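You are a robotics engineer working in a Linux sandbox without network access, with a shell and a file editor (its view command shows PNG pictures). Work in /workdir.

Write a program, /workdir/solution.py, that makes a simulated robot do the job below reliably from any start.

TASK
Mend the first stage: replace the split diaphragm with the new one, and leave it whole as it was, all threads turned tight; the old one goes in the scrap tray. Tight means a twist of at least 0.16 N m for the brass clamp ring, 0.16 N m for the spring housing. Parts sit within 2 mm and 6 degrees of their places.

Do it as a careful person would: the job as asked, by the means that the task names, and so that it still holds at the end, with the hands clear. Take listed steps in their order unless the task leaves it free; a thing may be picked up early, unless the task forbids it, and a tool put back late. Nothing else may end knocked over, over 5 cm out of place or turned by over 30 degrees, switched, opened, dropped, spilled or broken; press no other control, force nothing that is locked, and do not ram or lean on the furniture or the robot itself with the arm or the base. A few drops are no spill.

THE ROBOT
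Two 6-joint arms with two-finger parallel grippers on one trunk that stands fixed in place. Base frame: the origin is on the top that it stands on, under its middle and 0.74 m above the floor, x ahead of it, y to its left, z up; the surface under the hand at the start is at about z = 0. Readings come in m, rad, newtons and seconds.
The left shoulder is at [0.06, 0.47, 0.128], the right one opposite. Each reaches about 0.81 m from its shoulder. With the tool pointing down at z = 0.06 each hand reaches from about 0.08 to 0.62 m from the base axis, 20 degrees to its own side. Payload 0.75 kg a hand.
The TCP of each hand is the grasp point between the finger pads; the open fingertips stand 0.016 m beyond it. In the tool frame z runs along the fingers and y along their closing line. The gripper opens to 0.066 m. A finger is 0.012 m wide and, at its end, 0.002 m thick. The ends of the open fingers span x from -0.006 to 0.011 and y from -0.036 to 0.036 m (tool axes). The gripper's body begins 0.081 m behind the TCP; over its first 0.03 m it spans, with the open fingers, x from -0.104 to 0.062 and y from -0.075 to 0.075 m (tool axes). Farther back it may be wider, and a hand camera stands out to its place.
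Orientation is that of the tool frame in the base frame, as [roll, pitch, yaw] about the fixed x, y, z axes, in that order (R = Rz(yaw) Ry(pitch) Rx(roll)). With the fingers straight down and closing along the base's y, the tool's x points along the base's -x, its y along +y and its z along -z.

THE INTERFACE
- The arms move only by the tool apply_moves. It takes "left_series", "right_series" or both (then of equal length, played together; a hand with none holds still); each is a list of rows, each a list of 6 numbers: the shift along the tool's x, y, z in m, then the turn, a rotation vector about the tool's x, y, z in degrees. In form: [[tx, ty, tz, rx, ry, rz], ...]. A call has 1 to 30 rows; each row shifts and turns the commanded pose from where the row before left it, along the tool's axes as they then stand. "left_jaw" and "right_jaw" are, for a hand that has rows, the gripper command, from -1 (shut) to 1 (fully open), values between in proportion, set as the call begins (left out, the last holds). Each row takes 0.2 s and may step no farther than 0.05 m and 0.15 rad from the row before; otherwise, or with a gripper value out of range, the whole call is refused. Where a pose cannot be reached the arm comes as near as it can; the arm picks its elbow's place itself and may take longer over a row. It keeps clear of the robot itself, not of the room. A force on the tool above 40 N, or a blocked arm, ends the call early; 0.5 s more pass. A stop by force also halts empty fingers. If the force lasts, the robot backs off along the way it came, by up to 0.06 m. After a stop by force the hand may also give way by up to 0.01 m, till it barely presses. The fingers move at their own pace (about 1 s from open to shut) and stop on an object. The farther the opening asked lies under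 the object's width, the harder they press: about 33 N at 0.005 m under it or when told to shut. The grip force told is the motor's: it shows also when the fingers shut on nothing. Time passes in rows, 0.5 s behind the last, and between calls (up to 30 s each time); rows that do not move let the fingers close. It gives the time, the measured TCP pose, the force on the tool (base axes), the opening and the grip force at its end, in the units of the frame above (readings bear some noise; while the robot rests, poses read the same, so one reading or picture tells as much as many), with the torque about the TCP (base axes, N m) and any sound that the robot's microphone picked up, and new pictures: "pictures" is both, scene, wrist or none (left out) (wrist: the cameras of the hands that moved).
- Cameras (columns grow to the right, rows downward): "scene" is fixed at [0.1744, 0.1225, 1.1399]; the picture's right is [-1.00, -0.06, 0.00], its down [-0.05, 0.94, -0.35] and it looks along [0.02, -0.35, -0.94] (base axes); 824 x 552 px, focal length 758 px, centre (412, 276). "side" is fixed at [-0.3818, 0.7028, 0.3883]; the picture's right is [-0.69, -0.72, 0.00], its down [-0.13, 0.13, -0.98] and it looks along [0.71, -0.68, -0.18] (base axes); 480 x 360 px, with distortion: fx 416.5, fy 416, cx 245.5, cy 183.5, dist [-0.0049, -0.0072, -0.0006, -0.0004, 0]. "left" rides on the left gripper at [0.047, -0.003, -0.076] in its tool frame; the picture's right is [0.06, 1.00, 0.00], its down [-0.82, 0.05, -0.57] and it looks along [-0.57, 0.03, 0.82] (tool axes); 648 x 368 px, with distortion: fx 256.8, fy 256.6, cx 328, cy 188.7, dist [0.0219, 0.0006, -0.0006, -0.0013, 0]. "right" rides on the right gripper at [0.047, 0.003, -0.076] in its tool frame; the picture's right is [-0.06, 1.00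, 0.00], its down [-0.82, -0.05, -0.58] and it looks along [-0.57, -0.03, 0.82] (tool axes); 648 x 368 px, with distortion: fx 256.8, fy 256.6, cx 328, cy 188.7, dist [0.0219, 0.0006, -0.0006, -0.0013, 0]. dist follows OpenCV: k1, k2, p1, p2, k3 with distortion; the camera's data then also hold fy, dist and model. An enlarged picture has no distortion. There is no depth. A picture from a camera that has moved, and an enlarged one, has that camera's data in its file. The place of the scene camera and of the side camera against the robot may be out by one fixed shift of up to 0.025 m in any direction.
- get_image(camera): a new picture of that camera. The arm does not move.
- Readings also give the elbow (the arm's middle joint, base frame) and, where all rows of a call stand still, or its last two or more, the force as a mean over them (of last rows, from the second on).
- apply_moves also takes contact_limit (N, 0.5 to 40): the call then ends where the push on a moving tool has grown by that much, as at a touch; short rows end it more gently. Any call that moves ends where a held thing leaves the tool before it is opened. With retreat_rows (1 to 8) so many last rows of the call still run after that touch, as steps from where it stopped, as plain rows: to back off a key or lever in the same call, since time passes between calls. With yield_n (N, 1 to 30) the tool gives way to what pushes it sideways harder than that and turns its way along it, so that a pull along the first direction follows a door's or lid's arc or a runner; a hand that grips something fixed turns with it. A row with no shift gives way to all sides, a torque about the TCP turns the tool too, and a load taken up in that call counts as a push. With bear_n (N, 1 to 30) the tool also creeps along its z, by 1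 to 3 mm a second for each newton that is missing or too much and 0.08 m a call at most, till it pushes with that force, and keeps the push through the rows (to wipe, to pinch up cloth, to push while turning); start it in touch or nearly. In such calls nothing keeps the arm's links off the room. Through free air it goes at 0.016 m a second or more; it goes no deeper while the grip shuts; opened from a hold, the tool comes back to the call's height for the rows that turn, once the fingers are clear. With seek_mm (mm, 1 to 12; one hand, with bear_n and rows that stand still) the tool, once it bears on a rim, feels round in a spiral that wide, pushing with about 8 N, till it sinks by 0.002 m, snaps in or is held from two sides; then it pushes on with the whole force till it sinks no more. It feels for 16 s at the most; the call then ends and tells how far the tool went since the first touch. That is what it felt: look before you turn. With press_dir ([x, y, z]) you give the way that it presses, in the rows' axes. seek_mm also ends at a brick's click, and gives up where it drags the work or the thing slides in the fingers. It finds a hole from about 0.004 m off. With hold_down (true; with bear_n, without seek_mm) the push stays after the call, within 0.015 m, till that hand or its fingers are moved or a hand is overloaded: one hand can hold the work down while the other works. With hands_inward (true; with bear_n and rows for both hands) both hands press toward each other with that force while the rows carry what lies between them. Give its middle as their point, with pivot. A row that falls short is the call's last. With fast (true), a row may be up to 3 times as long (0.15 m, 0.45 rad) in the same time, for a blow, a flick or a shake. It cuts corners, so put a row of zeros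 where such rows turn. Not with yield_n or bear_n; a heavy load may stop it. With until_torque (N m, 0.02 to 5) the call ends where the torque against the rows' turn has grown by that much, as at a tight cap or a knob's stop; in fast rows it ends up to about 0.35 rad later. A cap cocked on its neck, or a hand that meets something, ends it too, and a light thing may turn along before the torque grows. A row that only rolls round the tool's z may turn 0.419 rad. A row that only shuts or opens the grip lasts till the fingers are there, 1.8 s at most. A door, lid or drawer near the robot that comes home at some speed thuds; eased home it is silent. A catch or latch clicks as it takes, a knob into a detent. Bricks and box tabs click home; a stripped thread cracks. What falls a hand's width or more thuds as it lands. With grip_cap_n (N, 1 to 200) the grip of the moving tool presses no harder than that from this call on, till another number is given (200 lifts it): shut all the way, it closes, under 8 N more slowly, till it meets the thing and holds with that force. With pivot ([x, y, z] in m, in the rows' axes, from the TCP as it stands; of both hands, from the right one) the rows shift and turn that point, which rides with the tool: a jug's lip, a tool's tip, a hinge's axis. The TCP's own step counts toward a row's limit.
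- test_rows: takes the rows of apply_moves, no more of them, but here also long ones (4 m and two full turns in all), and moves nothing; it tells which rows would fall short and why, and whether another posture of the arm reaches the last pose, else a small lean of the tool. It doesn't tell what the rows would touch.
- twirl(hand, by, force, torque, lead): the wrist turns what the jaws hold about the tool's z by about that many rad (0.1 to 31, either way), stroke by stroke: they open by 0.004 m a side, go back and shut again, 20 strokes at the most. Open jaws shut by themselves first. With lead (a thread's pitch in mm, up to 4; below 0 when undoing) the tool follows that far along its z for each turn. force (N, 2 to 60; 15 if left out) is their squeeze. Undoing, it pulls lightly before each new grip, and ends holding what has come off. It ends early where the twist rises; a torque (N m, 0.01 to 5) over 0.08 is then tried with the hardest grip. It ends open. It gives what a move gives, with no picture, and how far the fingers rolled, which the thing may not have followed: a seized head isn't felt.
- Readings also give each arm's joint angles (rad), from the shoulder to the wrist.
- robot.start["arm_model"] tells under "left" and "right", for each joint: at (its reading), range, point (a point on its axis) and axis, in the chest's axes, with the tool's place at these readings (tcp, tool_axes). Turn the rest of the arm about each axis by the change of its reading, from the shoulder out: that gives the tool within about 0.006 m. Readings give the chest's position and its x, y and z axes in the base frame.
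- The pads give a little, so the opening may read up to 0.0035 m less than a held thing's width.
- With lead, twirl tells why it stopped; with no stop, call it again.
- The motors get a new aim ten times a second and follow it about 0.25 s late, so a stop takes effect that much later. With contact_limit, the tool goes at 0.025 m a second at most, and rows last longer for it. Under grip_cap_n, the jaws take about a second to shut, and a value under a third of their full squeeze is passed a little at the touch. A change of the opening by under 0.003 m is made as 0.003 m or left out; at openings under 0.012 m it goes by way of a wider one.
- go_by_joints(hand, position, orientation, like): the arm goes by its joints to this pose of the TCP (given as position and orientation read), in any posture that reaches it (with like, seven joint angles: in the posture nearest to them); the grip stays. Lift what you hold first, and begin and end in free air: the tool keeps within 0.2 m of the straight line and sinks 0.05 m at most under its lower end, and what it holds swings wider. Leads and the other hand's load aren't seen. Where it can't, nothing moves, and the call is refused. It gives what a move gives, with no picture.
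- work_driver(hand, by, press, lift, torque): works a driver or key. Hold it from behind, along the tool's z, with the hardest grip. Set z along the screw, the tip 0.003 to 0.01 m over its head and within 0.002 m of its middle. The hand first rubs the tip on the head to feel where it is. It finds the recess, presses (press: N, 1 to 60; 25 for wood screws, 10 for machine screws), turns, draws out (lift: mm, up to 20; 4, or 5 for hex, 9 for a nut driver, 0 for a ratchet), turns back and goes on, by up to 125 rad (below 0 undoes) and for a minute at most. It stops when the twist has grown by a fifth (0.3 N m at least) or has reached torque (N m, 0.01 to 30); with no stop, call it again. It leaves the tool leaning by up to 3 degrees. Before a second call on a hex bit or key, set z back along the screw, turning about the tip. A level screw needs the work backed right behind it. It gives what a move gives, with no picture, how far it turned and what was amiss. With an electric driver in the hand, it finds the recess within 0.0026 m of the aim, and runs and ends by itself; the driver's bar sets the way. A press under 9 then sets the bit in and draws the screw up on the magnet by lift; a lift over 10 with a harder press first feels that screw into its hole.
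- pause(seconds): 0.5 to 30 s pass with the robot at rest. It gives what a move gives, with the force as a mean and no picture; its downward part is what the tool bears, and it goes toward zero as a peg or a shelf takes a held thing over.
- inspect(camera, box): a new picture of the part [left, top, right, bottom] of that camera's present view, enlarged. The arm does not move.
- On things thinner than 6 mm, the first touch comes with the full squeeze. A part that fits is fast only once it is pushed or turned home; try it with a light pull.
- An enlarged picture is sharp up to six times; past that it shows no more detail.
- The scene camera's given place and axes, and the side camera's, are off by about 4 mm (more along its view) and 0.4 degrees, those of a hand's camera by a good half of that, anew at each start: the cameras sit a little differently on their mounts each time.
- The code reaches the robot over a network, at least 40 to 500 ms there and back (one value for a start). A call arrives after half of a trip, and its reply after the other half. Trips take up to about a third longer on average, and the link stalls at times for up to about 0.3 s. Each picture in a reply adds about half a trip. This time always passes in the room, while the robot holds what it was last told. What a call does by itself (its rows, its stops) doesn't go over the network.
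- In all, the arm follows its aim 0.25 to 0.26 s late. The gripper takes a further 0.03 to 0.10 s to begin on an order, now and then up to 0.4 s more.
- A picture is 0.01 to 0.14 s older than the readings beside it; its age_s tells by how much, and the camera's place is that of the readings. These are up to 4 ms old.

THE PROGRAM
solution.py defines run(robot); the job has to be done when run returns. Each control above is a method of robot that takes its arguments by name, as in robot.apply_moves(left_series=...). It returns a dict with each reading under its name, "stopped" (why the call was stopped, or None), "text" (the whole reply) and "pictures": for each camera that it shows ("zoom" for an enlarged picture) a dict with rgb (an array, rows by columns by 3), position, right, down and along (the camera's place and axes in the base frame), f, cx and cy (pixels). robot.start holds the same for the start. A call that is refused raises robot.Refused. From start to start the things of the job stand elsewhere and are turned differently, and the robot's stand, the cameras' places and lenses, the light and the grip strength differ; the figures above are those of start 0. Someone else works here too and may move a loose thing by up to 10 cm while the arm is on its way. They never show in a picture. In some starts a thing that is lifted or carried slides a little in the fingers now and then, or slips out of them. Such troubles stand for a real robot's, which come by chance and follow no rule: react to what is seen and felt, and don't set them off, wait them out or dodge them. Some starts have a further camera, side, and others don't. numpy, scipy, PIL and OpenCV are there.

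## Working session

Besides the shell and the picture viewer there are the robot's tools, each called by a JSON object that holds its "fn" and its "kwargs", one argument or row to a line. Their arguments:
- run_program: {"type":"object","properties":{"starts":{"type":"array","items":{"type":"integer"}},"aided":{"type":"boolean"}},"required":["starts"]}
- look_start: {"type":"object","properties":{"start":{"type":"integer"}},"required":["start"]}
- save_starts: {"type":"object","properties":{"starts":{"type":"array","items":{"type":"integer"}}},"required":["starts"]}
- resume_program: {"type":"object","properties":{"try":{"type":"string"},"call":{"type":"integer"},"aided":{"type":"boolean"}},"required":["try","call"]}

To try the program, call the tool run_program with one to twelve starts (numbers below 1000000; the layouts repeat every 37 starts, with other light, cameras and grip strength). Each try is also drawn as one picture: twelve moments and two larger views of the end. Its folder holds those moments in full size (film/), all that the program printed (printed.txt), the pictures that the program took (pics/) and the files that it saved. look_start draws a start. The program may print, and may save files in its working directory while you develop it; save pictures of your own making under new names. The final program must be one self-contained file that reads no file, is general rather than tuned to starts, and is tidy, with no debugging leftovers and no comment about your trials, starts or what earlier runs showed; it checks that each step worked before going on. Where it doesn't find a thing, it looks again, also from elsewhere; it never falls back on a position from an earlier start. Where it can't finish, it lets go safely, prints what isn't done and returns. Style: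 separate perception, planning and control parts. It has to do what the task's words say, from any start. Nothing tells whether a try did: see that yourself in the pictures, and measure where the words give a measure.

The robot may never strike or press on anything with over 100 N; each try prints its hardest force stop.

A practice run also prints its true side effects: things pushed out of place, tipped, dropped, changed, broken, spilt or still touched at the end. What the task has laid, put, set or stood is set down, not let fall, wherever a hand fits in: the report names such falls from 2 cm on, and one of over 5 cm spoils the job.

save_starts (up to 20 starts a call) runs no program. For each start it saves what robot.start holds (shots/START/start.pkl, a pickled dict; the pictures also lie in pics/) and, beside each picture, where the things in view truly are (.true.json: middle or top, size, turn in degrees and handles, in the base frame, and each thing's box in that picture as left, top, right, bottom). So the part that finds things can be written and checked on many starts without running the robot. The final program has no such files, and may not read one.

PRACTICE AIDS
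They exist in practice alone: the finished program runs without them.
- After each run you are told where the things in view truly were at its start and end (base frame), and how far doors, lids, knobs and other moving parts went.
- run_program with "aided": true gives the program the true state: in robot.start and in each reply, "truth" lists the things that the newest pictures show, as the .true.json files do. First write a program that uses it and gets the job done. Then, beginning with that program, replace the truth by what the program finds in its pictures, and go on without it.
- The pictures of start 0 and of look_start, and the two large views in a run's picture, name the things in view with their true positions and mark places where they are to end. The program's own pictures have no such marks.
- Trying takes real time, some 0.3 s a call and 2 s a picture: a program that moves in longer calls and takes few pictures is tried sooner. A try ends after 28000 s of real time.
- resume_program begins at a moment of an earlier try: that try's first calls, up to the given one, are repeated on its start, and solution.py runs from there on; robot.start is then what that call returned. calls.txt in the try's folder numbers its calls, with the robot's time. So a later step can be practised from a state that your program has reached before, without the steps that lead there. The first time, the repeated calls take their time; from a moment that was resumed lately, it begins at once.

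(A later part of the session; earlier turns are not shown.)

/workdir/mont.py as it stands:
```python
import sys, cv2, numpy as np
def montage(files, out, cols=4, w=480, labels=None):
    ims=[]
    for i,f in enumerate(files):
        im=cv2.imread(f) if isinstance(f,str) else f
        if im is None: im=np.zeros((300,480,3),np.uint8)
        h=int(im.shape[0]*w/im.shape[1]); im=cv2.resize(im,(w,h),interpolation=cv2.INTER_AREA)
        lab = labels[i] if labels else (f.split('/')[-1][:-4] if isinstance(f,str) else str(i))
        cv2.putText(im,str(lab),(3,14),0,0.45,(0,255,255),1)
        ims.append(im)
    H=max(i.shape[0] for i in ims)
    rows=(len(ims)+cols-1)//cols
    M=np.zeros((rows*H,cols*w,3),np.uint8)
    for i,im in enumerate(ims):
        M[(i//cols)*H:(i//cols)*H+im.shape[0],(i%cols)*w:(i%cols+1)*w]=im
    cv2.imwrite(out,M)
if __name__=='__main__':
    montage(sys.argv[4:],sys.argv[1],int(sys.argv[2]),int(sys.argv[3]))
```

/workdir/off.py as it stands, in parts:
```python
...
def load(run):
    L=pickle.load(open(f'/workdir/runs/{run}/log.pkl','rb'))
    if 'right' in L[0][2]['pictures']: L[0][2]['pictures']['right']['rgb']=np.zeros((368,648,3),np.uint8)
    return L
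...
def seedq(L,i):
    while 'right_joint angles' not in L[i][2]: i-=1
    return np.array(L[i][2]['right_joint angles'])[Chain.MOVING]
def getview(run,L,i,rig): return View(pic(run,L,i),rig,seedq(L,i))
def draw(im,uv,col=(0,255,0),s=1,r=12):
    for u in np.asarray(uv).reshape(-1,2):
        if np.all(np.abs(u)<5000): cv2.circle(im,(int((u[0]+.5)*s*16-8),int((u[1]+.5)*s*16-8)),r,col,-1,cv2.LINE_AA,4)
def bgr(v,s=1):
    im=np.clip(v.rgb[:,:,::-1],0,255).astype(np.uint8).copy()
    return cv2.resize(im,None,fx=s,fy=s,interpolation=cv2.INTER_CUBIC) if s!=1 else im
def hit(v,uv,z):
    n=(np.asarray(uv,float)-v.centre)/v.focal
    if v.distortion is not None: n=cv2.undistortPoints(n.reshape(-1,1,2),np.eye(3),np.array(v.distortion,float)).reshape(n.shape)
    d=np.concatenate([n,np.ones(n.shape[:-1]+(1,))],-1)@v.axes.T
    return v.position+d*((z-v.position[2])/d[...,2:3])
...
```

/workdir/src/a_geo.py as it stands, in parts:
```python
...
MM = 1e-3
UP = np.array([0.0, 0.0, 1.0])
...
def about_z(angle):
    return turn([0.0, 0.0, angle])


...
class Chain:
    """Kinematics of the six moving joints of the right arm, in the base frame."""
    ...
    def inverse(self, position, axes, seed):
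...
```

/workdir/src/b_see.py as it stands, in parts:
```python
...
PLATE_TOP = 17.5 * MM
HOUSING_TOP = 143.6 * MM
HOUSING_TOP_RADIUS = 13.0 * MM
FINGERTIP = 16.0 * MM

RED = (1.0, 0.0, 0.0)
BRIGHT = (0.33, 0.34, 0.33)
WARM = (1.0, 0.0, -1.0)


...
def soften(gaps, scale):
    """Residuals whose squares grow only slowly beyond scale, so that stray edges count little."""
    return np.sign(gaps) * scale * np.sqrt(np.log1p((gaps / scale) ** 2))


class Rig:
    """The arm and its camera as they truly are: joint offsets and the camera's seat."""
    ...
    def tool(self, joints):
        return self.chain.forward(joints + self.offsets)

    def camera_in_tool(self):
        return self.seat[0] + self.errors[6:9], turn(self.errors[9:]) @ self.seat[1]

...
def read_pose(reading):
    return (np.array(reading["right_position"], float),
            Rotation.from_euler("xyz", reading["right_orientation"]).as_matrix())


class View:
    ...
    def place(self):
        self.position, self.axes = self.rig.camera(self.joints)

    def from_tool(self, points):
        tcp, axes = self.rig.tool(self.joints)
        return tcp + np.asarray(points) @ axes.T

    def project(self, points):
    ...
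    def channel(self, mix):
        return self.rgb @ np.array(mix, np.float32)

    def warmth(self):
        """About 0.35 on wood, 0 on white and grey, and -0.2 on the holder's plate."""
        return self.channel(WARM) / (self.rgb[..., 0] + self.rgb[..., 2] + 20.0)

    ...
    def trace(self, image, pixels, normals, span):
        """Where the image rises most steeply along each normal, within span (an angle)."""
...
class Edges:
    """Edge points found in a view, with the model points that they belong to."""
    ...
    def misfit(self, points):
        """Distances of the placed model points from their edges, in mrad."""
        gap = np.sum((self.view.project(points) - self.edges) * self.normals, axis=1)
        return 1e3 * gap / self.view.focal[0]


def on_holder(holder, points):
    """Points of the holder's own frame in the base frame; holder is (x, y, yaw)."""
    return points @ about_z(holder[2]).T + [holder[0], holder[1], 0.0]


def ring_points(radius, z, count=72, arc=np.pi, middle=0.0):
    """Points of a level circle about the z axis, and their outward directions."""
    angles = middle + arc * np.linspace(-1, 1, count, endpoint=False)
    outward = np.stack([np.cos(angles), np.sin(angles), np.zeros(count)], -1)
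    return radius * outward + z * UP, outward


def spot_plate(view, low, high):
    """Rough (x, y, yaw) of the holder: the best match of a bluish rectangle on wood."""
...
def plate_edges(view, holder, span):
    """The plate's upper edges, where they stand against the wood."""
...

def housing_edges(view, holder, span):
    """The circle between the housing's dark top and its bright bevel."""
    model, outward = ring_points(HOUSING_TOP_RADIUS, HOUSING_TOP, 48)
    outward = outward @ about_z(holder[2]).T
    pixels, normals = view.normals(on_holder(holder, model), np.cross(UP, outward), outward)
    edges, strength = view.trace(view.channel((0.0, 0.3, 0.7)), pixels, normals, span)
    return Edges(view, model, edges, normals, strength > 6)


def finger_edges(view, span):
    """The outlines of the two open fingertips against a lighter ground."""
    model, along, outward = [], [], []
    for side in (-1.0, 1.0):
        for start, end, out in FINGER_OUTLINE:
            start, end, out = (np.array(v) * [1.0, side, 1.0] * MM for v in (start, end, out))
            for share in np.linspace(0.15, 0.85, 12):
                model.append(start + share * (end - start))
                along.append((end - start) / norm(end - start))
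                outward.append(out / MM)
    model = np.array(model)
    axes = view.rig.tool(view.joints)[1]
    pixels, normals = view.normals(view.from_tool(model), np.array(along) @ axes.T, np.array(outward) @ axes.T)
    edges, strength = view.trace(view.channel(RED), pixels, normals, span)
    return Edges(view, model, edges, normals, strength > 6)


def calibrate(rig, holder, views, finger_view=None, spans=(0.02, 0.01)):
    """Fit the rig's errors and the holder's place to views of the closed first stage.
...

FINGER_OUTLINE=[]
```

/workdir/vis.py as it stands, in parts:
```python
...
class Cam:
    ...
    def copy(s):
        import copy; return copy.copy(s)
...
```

View /workdir/pics/m.png

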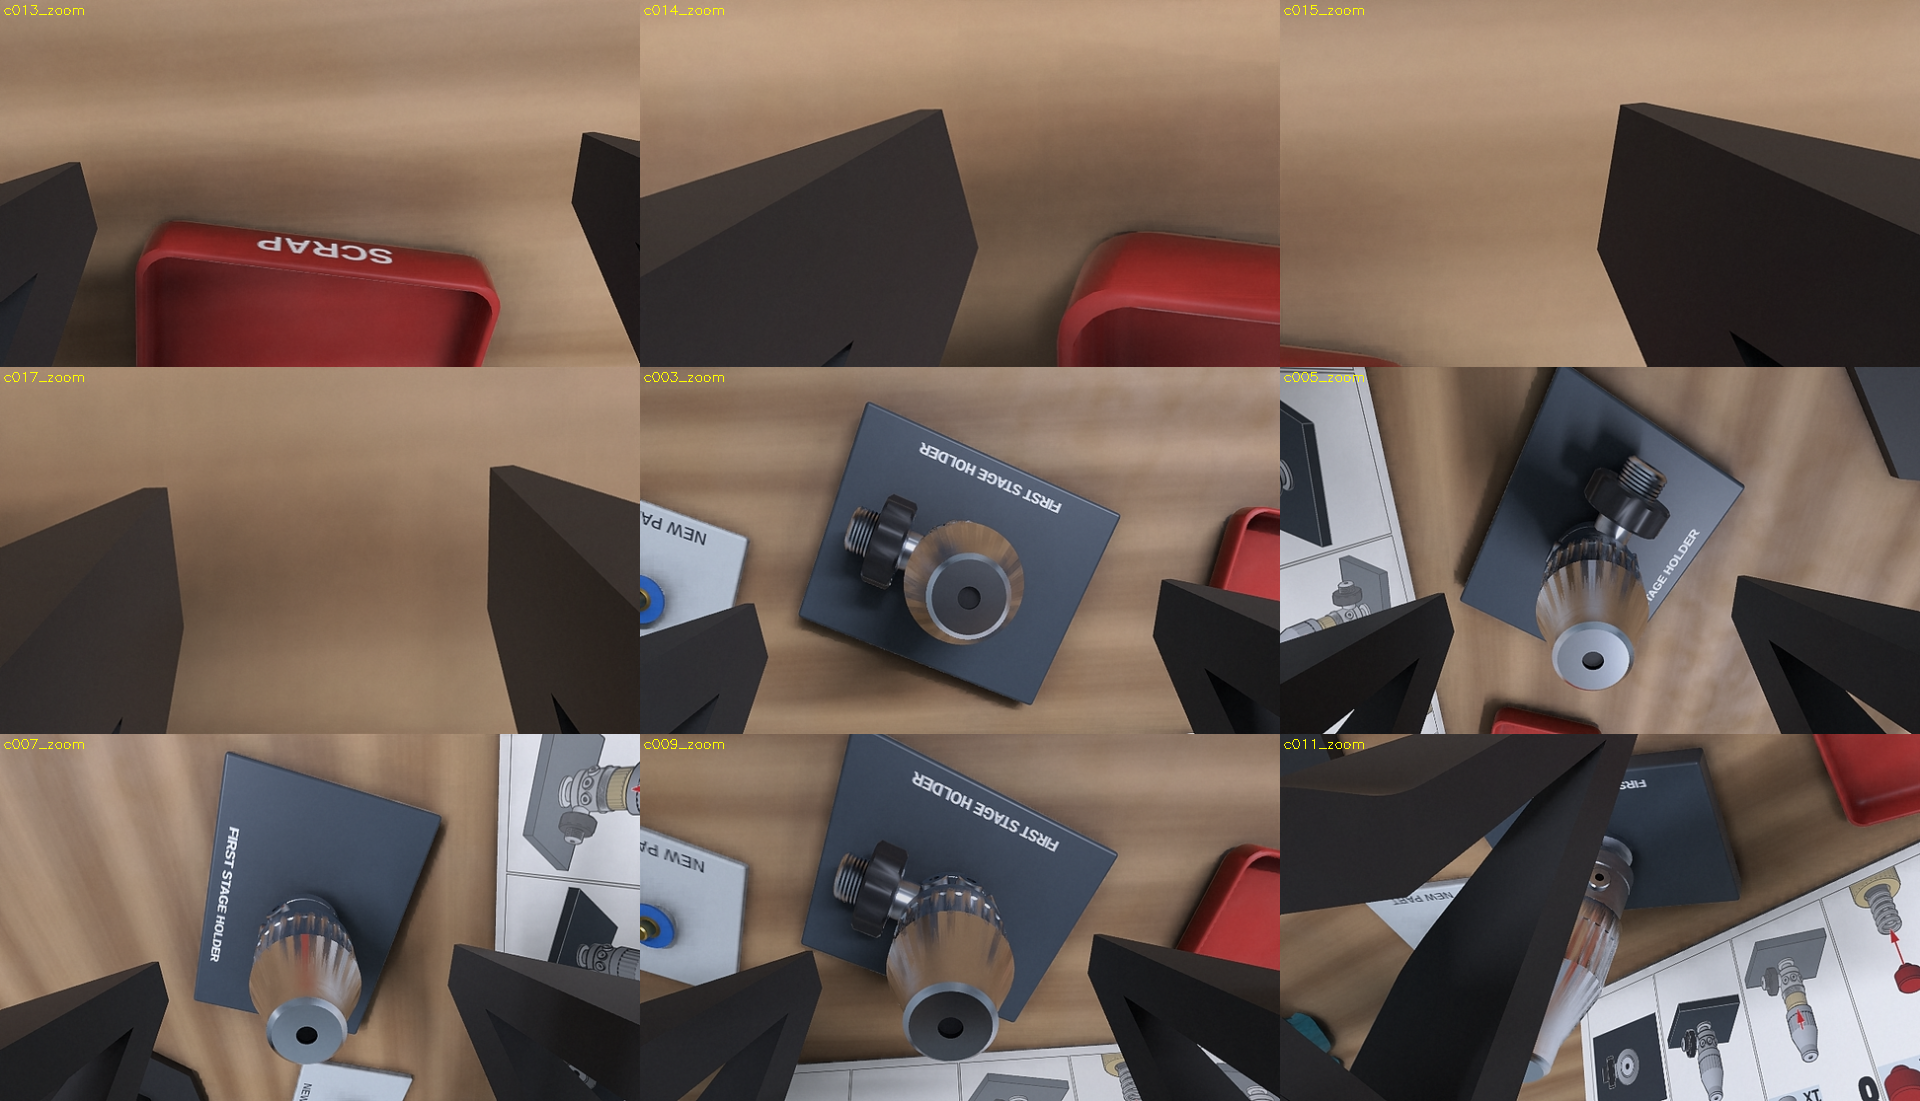

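```bash
cd /workdir; python3 - <<'E'
s=open('src/b_see.py').read()
old=s[s.index("def housing_edges"):s.index("def finger_edges")]
new='''def housing_edges(view, holder, span):
    """The rim of the black hole in the housing's top."""
    model, outward = ring_points(HOUSING_HOLE, HOUSING_TOP, 40)
    outward = outward @ about_z(holder[2]).T
    pixels, normals = view.normals(on_holder(holder, model), np.cross(UP, outward), outward)
    edges, strength = view.trace(view.lightness(), pixels, normals, span)
    return Edges(view, model, edges, normals, strength > 0.05)


'''
s=s.replace(old,new).replace("HOUSING_TOP_RADIUS = 13.0 * MM","HOUSING_HOLE = 3.5 * MM")
s=s.replace('''    def warmth(self):''','''    def lightness(self):
        return np.log(self.channel(BRIGHT) + 12.0)

    def warmth(self):''')
open('src/b_see.py','w').write(s)
E
cat > t6.py <<'E'
from off import *
def corners(v,side):
    m=(cv2.GaussianBlur(v.rgb[...,0],(0,0),1)<0.5*np.percentile(v.rgb[:60,:,0],50)+20).astype(np.uint8)
    n,lab=cv2.connectedComponents(m); k=lab[300,5 if side<0 else 640]; m=(lab==k).astype(np.uint8)
    c=max(cv2.findContours(m,cv2.RETR_EXTERNAL,cv2.CHAIN_APPROX_NONE)[0],key=len)[:,0].astype(float)
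    C=c[np.argmax(-side*c[:,0])]; B=c[np.argmax(-side*c[:,0]*0.8-c[:,1])]
    up=c[(abs(c[:,0]-B[0]-side*150)<1)]; U=up[up[:,1].argmin()]; up=c[(abs(c[:,0]-B[0]-side*40)<1)]; U0=up[up[:,1].argmin()]
    lo=c[(abs(c[:,1]-C[1]-80)<1)]; Lo=lo[np.argmax(-side*lo[:,0])]
    return np.array([U,U0,B,C,Lo])
out=[]
for s in range(10):
    run=f'012_start{s}'; L=load(run); ch=Chain(L[0][2]); rig=Rig(ch,L[0][2]); rig.errors=L[12][2]['rig'].copy()
    V=[getview(run,L,i,rig) for i in (3,5,7,9)]
    h=spot_plate(getview(run,L,2,rig),(0.08,-0.62),(0.48,-0.02))
    h,sc=calibrate(rig,h,V,spans=(0.05,0.03,0.015,0.008,0.005))
    P=[plate_edges(v,h,.005) for v in V]; H=[housing_edges(v,h,.005) for v in V]; x0=rig.errors.copy()
    def f(x):
        rig.errors=x[:12]
        for v in V: v.place()
        o=[]
        for e in P:
            m=e.model.copy(); m[:,2]+=x[15]; m[:,0]*=1+x[16]/.072; m[:,1]*=1+x[17]/.058; o.append(e.misfit(on_holder(x[12:15],m)))
        for e in H:
            m=e.model.copy(); m[:,2]+=x[18]; m[:,:2]*=1+x[19]/HOUSING_HOLE; m[:,:2]+=x[20:22]; o.append(e.misfit(on_holder(x[12:15],m)))
        return np.r_[soften(np.concatenate(o),.5)/1.2,x[:12]/Rig.SPREAD,x[15:16]/1e-5]
    r=least_squares(f,np.r_[rig.errors,h,np.zeros(7)],x_scale=np.r_[Rig.SPREAD,.02,.02,.1,[.001]*7]); f(r.x)
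    print(s,round(sc,2),np.degrees(r.x[1:6]).round(2),(r.x[6:9]*1e3).round(2),'hx,hy,hz,hr,ox,oy',(r.x[16:]*1e3).round(2),np.median(abs(r.fun)).round(2),[len(e.edges) for e in H], 'touch',[round(rig.tool(ch.inverse(*read_pose(L[i][2]),seedq(L,i)))[0][2]*1e3,1) for i in [i for i in range(18,40) if 'right_position' in L[i][2] and L[i][2]['right_position'][2]<0.03 and L[i][2]['right_grasp_force']>0.7][:1]])
    o=[]
    for i,side in ((14,-1),(15,1)):
        v=getview(run,L,i,rig); uv=corners(v,side); v.position,v.axes=rig.camera_in_tool(); o.append(hit(v,uv,0.016)[:,:2]*1e3)
    out.append(o); print('     ',np.round(np.array(o)[:,2:4].ravel(),2),L[12][2]['right_gripper_width'])
print(np.mean(out,0),np.std(out,0))
E
python3 t6.py
```

```text
0 0.91 [-0.07  0.17  2.32 -0.48 -1.26] [-0.79 -1.36  0.67] hx,hy,hz,hr,ox,oy [-0.44 -0.3  -0.65  0.4   0.63  0.06] 0.19 [34, 33, 40, 28] touch [np.float64(16.0)]Traceback (most recent call last):
  File "/workdir/t6.py", line 30, in <module>
    v=getview(run,L,i,rig); uv=corners(v,side); v.position,v.axes=rig.camera_in_tool(); o.append(hit(v,uv,0.016)[:,:2]*1e3)
                               ~~~~~~~^^^^^^^^
  File "/workdir/t6.py", line 8, in corners
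    lo=c[(abs(c[:,1]-C[1]-80)<1)]; Lo=lo[np.argmax(-side*lo[:,0])]
                                         ~~~~~~~~~^^^^^^^^^^^^^^^
    return _wrapfunc(a, 'argmax', axis=axis, out=out, **kwds)
    return bound(*args, **kwds)
ValueError: attempt to get argmax of an empty sequence
```

```bash
cd /workdir; sed -i 's/C=c\[np.argmax(-side\*c\[:,0\])\]/c=c[(c[:,1]<345)]; C=c[np.argmax(-side*c[:,0])]/; s/C\[1\]-80/min(C[1]+70,340)/; s/abs(c\[:,1\]-min/abs(c[:,1]-min/; s/k=lab\[300,5 if side<0 else 640\]/m[350:]=0; n,lab=cv2.connectedComponents(m); k=lab[260,5 if side<0 else 640]/' t6.py; sed -i 's/+20).astype/+12).astype/' t6.py; python3 t6.py 2>&1 | tail -32
```

```text
      [ -8.15 -13.1   -9.42 -13.27   8.79  34.29  -0.86  34.16] 0.0659
5 0.99 [ 0.08  0.06 -0.53 -2.86 -1.39] [ 2.81  1.08 -1.19] hx,hy,hz,hr,ox,oy [-0.27 -0.15 -0.19  0.24 -0.53 -0.3 ] 0.15 [40, 40, 40, 40] touch []
      [ -6.5  -12.14 -10.07 -12.6    8.18  32.94  -1.5   32.79] 0.0661
6 1.0 [ 0.06 -0.06 -0.37  0.64 -2.97] [ 1.31  2.21 -2.63] hx,hy,hz,hr,ox,oy [ 0.14  0.12  0.    0.29 -0.06 -0.15] 0.2 [40, 40, 40, 37] touch []
      [ -3.94 -12.13  -5.69 -12.37   9.03  33.65  -0.31  33.46] 0.066
7 0.96 [ 0.01 -0.14  0.98 -2.86  2.02] [-1.93 -0.28 -2.07] hx,hy,hz,hr,ox,oy [-0.12 -0.14 -0.04  0.32  0.05  0.17] 0.16 [40, 40, 40, 30] touch [np.float64(16.3)]
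      [ -8.04 -13.22 -10.38 -13.31   8.8   32.73  -0.65  32.65] 0.066
8 0.88 [ 0.03  0.07 -6.24 -0.3   3.01] [ 0.42 -0.78 -2.31] hx,hy,hz,hr,ox,oy [-0.28 -0.3  -0.7   0.39 -0.31 -0.21] 0.14 [31, 30, 36, 29] touch []
      [ -7.34 -12.57 -10.46 -12.93   8.61  32.45  -1.16  32.32] 0.066
9 0.95 [ 0.07 -0.27 -3.88 -2.59 -3.02] [ 4.55  1.37 -0.4 ] hx,hy,hz,hr,ox,oy [-0.57 -0.41 -0.92  0.24 -0.71 -0.25] 0.2 [40, 40, 40, 40] touch [np.float64(18.0)]
      [ -4.87 -15.17  -4.96 -15.11   9.09  32.33  -0.03  32.2 ] 0.0659
[[[ -3.504 -22.939]
  [ -5.745 -15.72 ]
  [ -6.204 -13.012]
  [ -8.356 -13.254]
  [ -9.489 -16.622]]

 [[  6.416  42.825]
  [  8.418  35.646]
  [  8.694  33.127]
  [ -0.875  32.995]
  [ -6.309  35.469]]] [[[3.362 1.003]
  [2.002 0.793]
  [1.947 0.826]
  [2.463 0.73 ]
  [0.597 5.464]]

 [[0.393 0.662]
  [0.278 0.67 ]
  [0.285 0.676]
  [0.466 0.673]
  [0.47  0.667]]]
```

```bash
cd /workdir; python3 - <<'E'
s=open('src/b_see.py').read()
s=s.replace("FINGER_OUTLINE=[]\n","")
s=s.replace("HOUSING_HOLE = 3.5 * MM","HOUSING_HOLE = 3.8 * MM").replace("HOUSING_TOP = 143.6 * MM","HOUSING_TOP = 143.3 * MM")
s=s.replace("FINGERTIP = 16.0 * MM\n","""FINGERTIP = 16.0 * MM
# One open finger's outline near its end as the camera sees it: from, to, outward (tool frame, mm).
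FINGER_OUTLINE = [((8.7, 33.0, 16.0), (-0.9, 33.0, 16.0), (0, -1, 0)),
                  ((-0.9, 33.0, 16.0), (-2.8, 33.2, 10.0), (-1, 0, 0)),
                  ((8.5, 35.3, 16.0), (7.2, 40.0, 16.0), (1, 0, 0))]
""")
s=s.replace("""    edges, strength = view.trace(view.channel(RED), pixels, normals, span)
    return Edges(view, model, edges, normals, strength > 6)""","""    edges, strength = view.trace(np.log(view.channel(RED) + 30.0), pixels, normals, span)
    return Edges(view, model, edges, normals, strength > 0.05)""")
open('src/b_see.py','w').write(s)
E
cat > t6.py <<'E'
from off import *
ims=[];M=[]
for s in range(10):
    run=f'012_start{s}'; L=load(run); ch=Chain(L[0][2]); rig=Rig(ch,L[0][2]); rig.errors=L[12][2]['rig'].copy()
    V=[getview(run,L,i,rig) for i in (3,5,7,9)]; F=getview(run,L,13,rig)
    h=spot_plate(getview(run,L,2,rig),(0.08,-0.62),(0.48,-0.02))
    h,sc=calibrate(rig,h,V,spans=(0.05,0.03,0.015,0.008)); e0=rig.errors.copy()
    h,sc=calibrate(rig,h,V,F,spans=(0.05,0.03,0.015,0.008,0.005))
    e=finger_edges(F,0.005); m=np.full(72,np.nan); m[e.good]=e.misfit(F.from_tool(e.model)); M.append(np.nanmedian(m.reshape(6,12),axis=1))
    tz=[rig.tool(ch.inverse(*read_pose(L[i][2]),seedq(L,i)))[0][2]*1e3 for i in range(18,32) if 'right_position' in L[i][2]]
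    print(s,round(sc,2),np.degrees(rig.errors[1:6]).round(2),(e0[6:9]*1e3).round(2),(rig.errors[6:9]*1e3).round(2),np.degrees(rig.errors[9:]).round(2),M[-1].round(1),np.sort(tz)[:3].round(1))
    im=bgr(F); draw(im,e.edges,(0,0,255)); draw(im,F.project(F.from_tool(e.model))); ims.append(im)
print(np.mean(M,0))
montage(ims[:4],'pics/m.png',2,648)
E
python3 t6.py
```

```text
0 1.07 [-0.09 -0.01  2.41 -0.45 -1.33] [ 0.03 -1.11  0.4 ] [-0.24 -1.36  0.49] [0.06 0.17 0.01] [ 0.2 -1.  -0.4  0.4 -1.3 -0.4] [16.8 16.8 16.9]
1 1.07 [ 0.13 -0.05 -4.92 -0.01 -5.74] [ 2.12 -2.32 -0.28] [ 2.06 -1.73  0.21] [-0.03 -0.22  0.28] [ 1.6  0.5  0.1  0.1 -0.8 -0.3] [15.3 15.4 15.5]
2 1.05 [ 0.   -0.02 -0.21 -1.82 -5.44] [-1.31 -0.53 -3.88] [-1.8  -0.48 -3.78] [ 0.22 -0.19  0.31] [ 1.9 -0.4 -0.1  2.4  0.2 -0.4] [18.4 18.4 18.5]
3 1.05 [-0.02  0.12 -1.24 -1.53 -5.62] [-0.93 -0.72  2.48] [-1.09 -0.44  2.02] [-0.17 -0.11  0.15] [ nan  3.2  0.1  0.1 -1.7 -0.2] [18.  18.1 18.1]
4 1.02 [ 0.03  0.51 -5.32  0.56 -2.62] [-1.4  -0.84  0.38] [-1.57 -0.49  0.2 ] [-0.01 -0.35  0.48] [ 3.1  0.   0.   nan  nan -0.1] [14.3 14.8 14.9]
5 1.05 [-0.03  0.12 -0.63 -2.8  -1.42] [ 3.68  0.83 -1.9 ] [ 3.6   1.1  -1.49] [ 0.14 -0.4  -0.14] [ 0.6 -0.1 -0.1  0.1 -0.1 -0. ] [17.2 17.2 17.2]
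6 1.08 [ 0.13 -0.09 -0.46  0.58 -3.73] [ 1.2   2.11 -2.37] [ 0.98  2.15 -2.11] [-0.15  0.07  0.31] [ 1.6 -0.2  0.1  0.6 -0.1 -0.2] [15.8 15.9 15.9]
7 1.04 [ 0.08 -0.21  1.03 -2.83  2.  ] [-1.3  -0.15 -2.21] [-1.4  -0.05 -2.44] [-0.2   0.17  0.18] [-0.  -0.2 -2.7 -0.   0.5 -4.3] [16.1 16.1 16.1]
8 1.03 [-0.1   0.15 -6.34 -0.23  3.1 ] [ 0.87 -0.89 -3.41] [ 1.11 -0.18 -3.38] [ 0.36 -0.13  0.32] [ 1.4 -0.3  0.1 -0.1 -1.5 -0.2] [17.  17.1 17.1]
9 1.02 [ 0.12 -0.25 -4.05 -2.49 -3.02] [ 5.65  1.3  -3.04] [ 5.55  1.4  -2.75] [-0.04 -0.04  0.03] [ 0.4 -0.1 -0.1  0.1  0.3 -0.2] [17.5 17.5 17.5]
[   nan  0.146 -0.3      nan    nan -0.618]/workdir/t6.py:9: RuntimeWarning: All-NaN slice encountered
  e=finger_edges(F,0.005); m=np.full(72,np.nan); m[e.good]=e.misfit(F.from_tool(e.model)); M.append(np.nanmedian(m.reshape(6,12),axis=1))
```

View /workdir/pics/m.png

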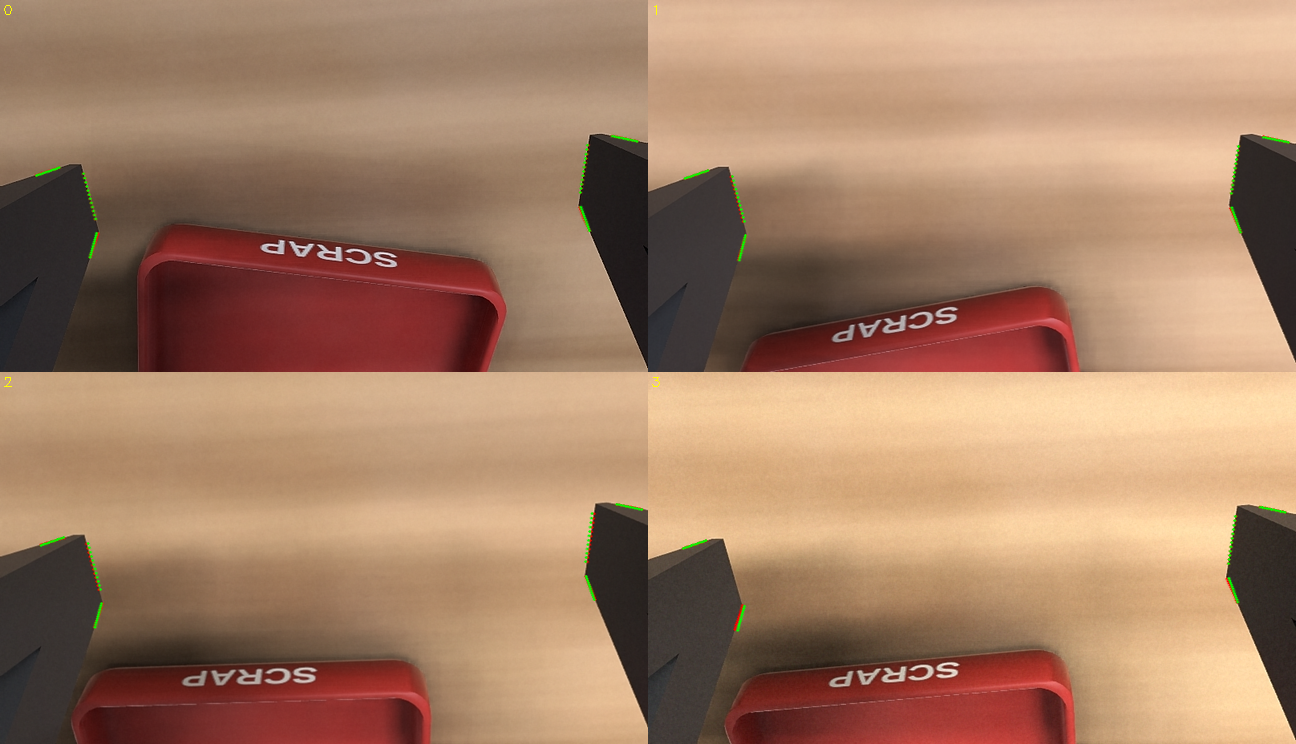

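```bash
cd /workdir; cat > t7.py <<'E'
from off import *
import sys
for name,(sz,sf,sj,sg) in dict(z=(2e-3,1e-6,.003,1e-6),f=(1e-7,.01,.003,1e-6),j=(1e-7,1e-6,.02,1e-6),zj=(2e-3,1e-6,.02,1e-6),zg=(2e-3,1e-6,.01,.02)).items():
  print(name); T=[]
  for s in range(10):
    run=f'012_start{s}'; L=load(run); ch=Chain(L[0][2]); rig=Rig(ch,L[0][2]); rig.errors=L[12][2]['rig'].copy()
    V=[getview(run,L,i,rig) for i in (3,5,7,9)]; F=getview(run,L,13,rig)
    h=spot_plate(getview(run,L,2,rig),(0.08,-0.62),(0.48,-0.02))
    h,sc=calibrate(rig,h,V,F,spans=(0.05,0.03,0.015))
    V.append(getview(run,L,11,rig))
    P=[plate_edges(v,h,.012) for v in V]+[housing_edges(v,h,.012) for v in V[:4]]; e=finger_edges(F,0.015); f0=[v.focal.copy() for v in V+[F]]; q0=[v.joints.copy() for v in V+[F]]
    S=Rig.SPREAD.copy(); S[1:3]=sj
    def g(x):
        rig.errors=x[:12]
        for v,ff,q in zip(V+[F],f0,q0): v.focal=ff*(1+x[16]); v.joints=q+x[17:23]*(q-q0[3]); v.place()
        return np.concatenate([k.misfit(on_holder(x[12:15],k.model)+x[15]*UP) for k in P]+[e.misfit(F.from_tool(e.model))])
    def f(x): return np.r_[soften(g(x),.7)/1.5,x[:12]/S,x[15]/sz,x[16]/sf,x[17:23]/sg]
    r=least_squares(f,np.r_[rig.errors,h,np.zeros(8)],x_scale=np.r_[S,.02,.02,.1,sz,sf,[sg]*6]); m=g(r.x); x=r.x
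    qs=[ch.inverse(*read_pose(L[i][2]),seedq(L,i)) for i in range(18,32) if 'right_position' in L[i][2]]
    tz=np.sort([rig.tool(q+x[17:23]*(q-q0[3]))[0][2]*1e3 for q in qs])[2]-x[15]*1e3; T.append((tz,r.cost))
    if name in sys.argv: print(s,np.degrees(x[1:6]).round(2),(x[6:9]*1e3).round(2),np.degrees(x[9:12]).round(2),'z %.2f f %.2f'%(x[15]*1e3,x[16]*100),(x[17:23]*100).round(1),'cost %.0f touch %.1f'%(r.cost,tz))
  print('  touch',np.array(T)[:,0].round(1),np.std(np.array(T)[:,0]).round(2),'cost',np.array(T)[:,1].round(0))
E
python3 t7.py z zg
```

```text
z
0 [ 0.01 -0.12  2.43 -0.45 -1.28] [-0.27 -1.41  0.48] [0.03 0.18 0.  ] z 0.08 f -0.00 [-0.  0.  0. -0.  0. -0.] cost 37 touch 16.6
1 [ 0.31  0.11 -4.93 -0.32 -5.47] [ 1.93 -1.74  0.34] [-0.08 -0.16  0.31] z -1.96 f -0.00 [-0.  0.  0.  0. -0.  0.] cost 31 touch 15.5
2 [ 0.23  0.02 -0.15 -2.09 -4.88] [-2.05 -0.6  -3.58] [ 0.09 -0.09  0.32] z -1.64 f -0.00 [-0.  0.  0.  0. -0.  0.] cost 48 touch 18.4
3 [ 0.04  0.24 -1.24 -1.7  -5.27] [-1.19 -0.29  2.68] [-0.18 -0.11  0.09] z -1.51 f -0.00 [-0. -0.  0.  0. -0. -0.] cost 36 touch 18.7
4 [ 0.05  0.49 -5.32  0.55 -2.48] [-1.79 -0.4   0.59] [-0.04 -0.29  0.54] z -0.36 f -0.00 [-0. -0.  0.  0. -0. -0.] cost 48 touch 15.2
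5 [ 0.26  0.24 -0.7  -3.2  -1.1 ] [ 3.48  0.98 -1.47] [ 0.06 -0.34 -0.15] z -2.38 f 0.00 [-0.  0.  0.  0. -0. -0.] cost 31 touch 17.1
6 [ 0.2  -0.02 -0.48  0.44 -3.59] [ 0.84  2.15 -1.93] [-0.2   0.13  0.33] z -0.96 f -0.00 [ 0.  0. -0.  0. -0.  0.] cost 26 touch 16.1
7 [ 0.   -0.23  1.03 -2.75  2.01] [-1.45 -0.23 -2.77] [-0.18  0.17  0.02] z 0.89 f -0.00 [ 0. -0. -0. -0.  0.  0.] cost 28 touch 15.9
8 [-0.08  0.09 -6.31 -0.21  3.18] [ 1.03 -0.13 -3.27] [ 0.35 -0.11  0.35] z 0.06 f -0.00 [-0.  0.  0. -0.  0.  0.] cost 41 touch 17.2
9 [ 0.26 -0.26 -4.06 -2.62 -3.07] [ 5.48  1.41 -2.73] [-0.05 -0.01  0.04] z -0.65 f -0.00 [ 0.  0. -0. -0.  0. -0.] cost 36 touch 17.3
  touch [16.6 15.5 18.4 18.7 15.2 17.1 16.1 15.9 17.2 17.3] 1.11 cost [37. 31. 48. 36. 48. 31. 26. 28. 41. 36.]
f
  touch [16.5 14.9 18.3 18.3 15.1 17.  15.8 15.8 17.1 17.1] 1.12 cost [37. 34. 49. 36. 54. 38. 27. 27. 41. 36.]
j
  touch [16.4 14.6 17.9 18.3 15.6 17.1 15.6 16.1 17.6 16.4] 1.11 cost [37. 32. 51. 38. 44. 38. 27. 29. 41. 32.]
zj
  touch [16.4 15.4 17.9 19.1 15.5 17.1 15.9 15.7 17.6 16.5] 1.15 cost [37. 29. 46. 34. 43. 29. 25. 27. 41. 31.]
zg
0 [-0.18  0.11  2.48 -0.53 -1.25] [-0.26 -1.45  0.49] [ 0.02  0.18 -0.01] z -0.19 f -0.00 [ 0.1  0.6  0.6 -0.4  0.5  0. ] cost 27 touch 15.8
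1 [ 0.28 -0.38 -4.94  0.23 -5.46] [ 1.94 -1.72  0.37] [-0.07 -0.18  0.31] z 0.72 f 0.00 [-0.1  1.   0.7  1.   0.1  0. ] cost 24 touch 12.6
2 [ 0.47 -0.59 -0.32 -1.66 -4.81] [-1.91 -0.69 -3.34] [ 0.09 -0.2   0.28] z 0.40 f -0.00 [0.6 0.8 0.7 1.8 0.4 0.1] cost 39 touch 15.6
3 [-0.11  0.13 -1.33 -1.38 -5.09] [-1.22 -0.11  2.89] [-0.21 -0.19  0.28] z -0.12 f -0.00 [0.3 0.7 0.5 1.6 0.2 0. ] cost 25 touch 17.4
4 [ 0.29 -0.05 -5.43  0.87 -2.61] [-2.15 -1.06  1.76] [-0.1  -0.28  0.36] z 0.31 f -0.00 [0.4 0.4 0.6 3.3 0.1 0.1] cost 42 touch 14.4
5 [ 0.24 -0.08 -0.74 -2.86 -1.03] [ 3.58  1.   -1.41] [ 0.06 -0.41 -0.14] z -0.61 f 0.00 [-0.1  1.1  0.5  0.8  0.2 -0. ] cost 24 touch 14.2
6 [ 0.12 -0.12 -0.51  0.65 -3.55] [ 0.92  2.15 -1.87] [-0.2   0.07  0.33] z -0.10 f -0.00 [0.4 0.4 0.2 0.9 0.  0. ] cost 22 touch 15.1
7 [ 0.02  0.03  1.04 -3.03  1.91] [-1.46 -0.15 -2.71] [-0.18  0.14  0.08] z -0.55 f -0.00 [ 0.4 -0.2  0.1  0.2  0.4  0.1] cost 25 touch 16.7
8 [-0.38  0.27 -6.32 -0.1   3.42] [ 1.04 -0.17 -3.3 ] [ 0.33 -0.11  0.34] z 0.75 f -0.00 [-0.3  0.7  0.4 -0.2  0.2  0. ] cost 37 touch 16.1
9 [ 0.26 -0.44 -4.04 -2.41 -3.08] [ 5.59  1.4  -2.65] [-0.05 -0.09  0.05] z 0.18 f -0.00 [ 0.4  1.2  0.5  0.6  0.3 -0. ] cost 27 touch 14.5
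  touch [15.8 12.6 15.6 17.4 14.4 14.2 15.1 16.7 16.1 14.5] 1.32 cost [27. 24. 39. 25. 42. 24. 22. 25. 37. 27.]
```

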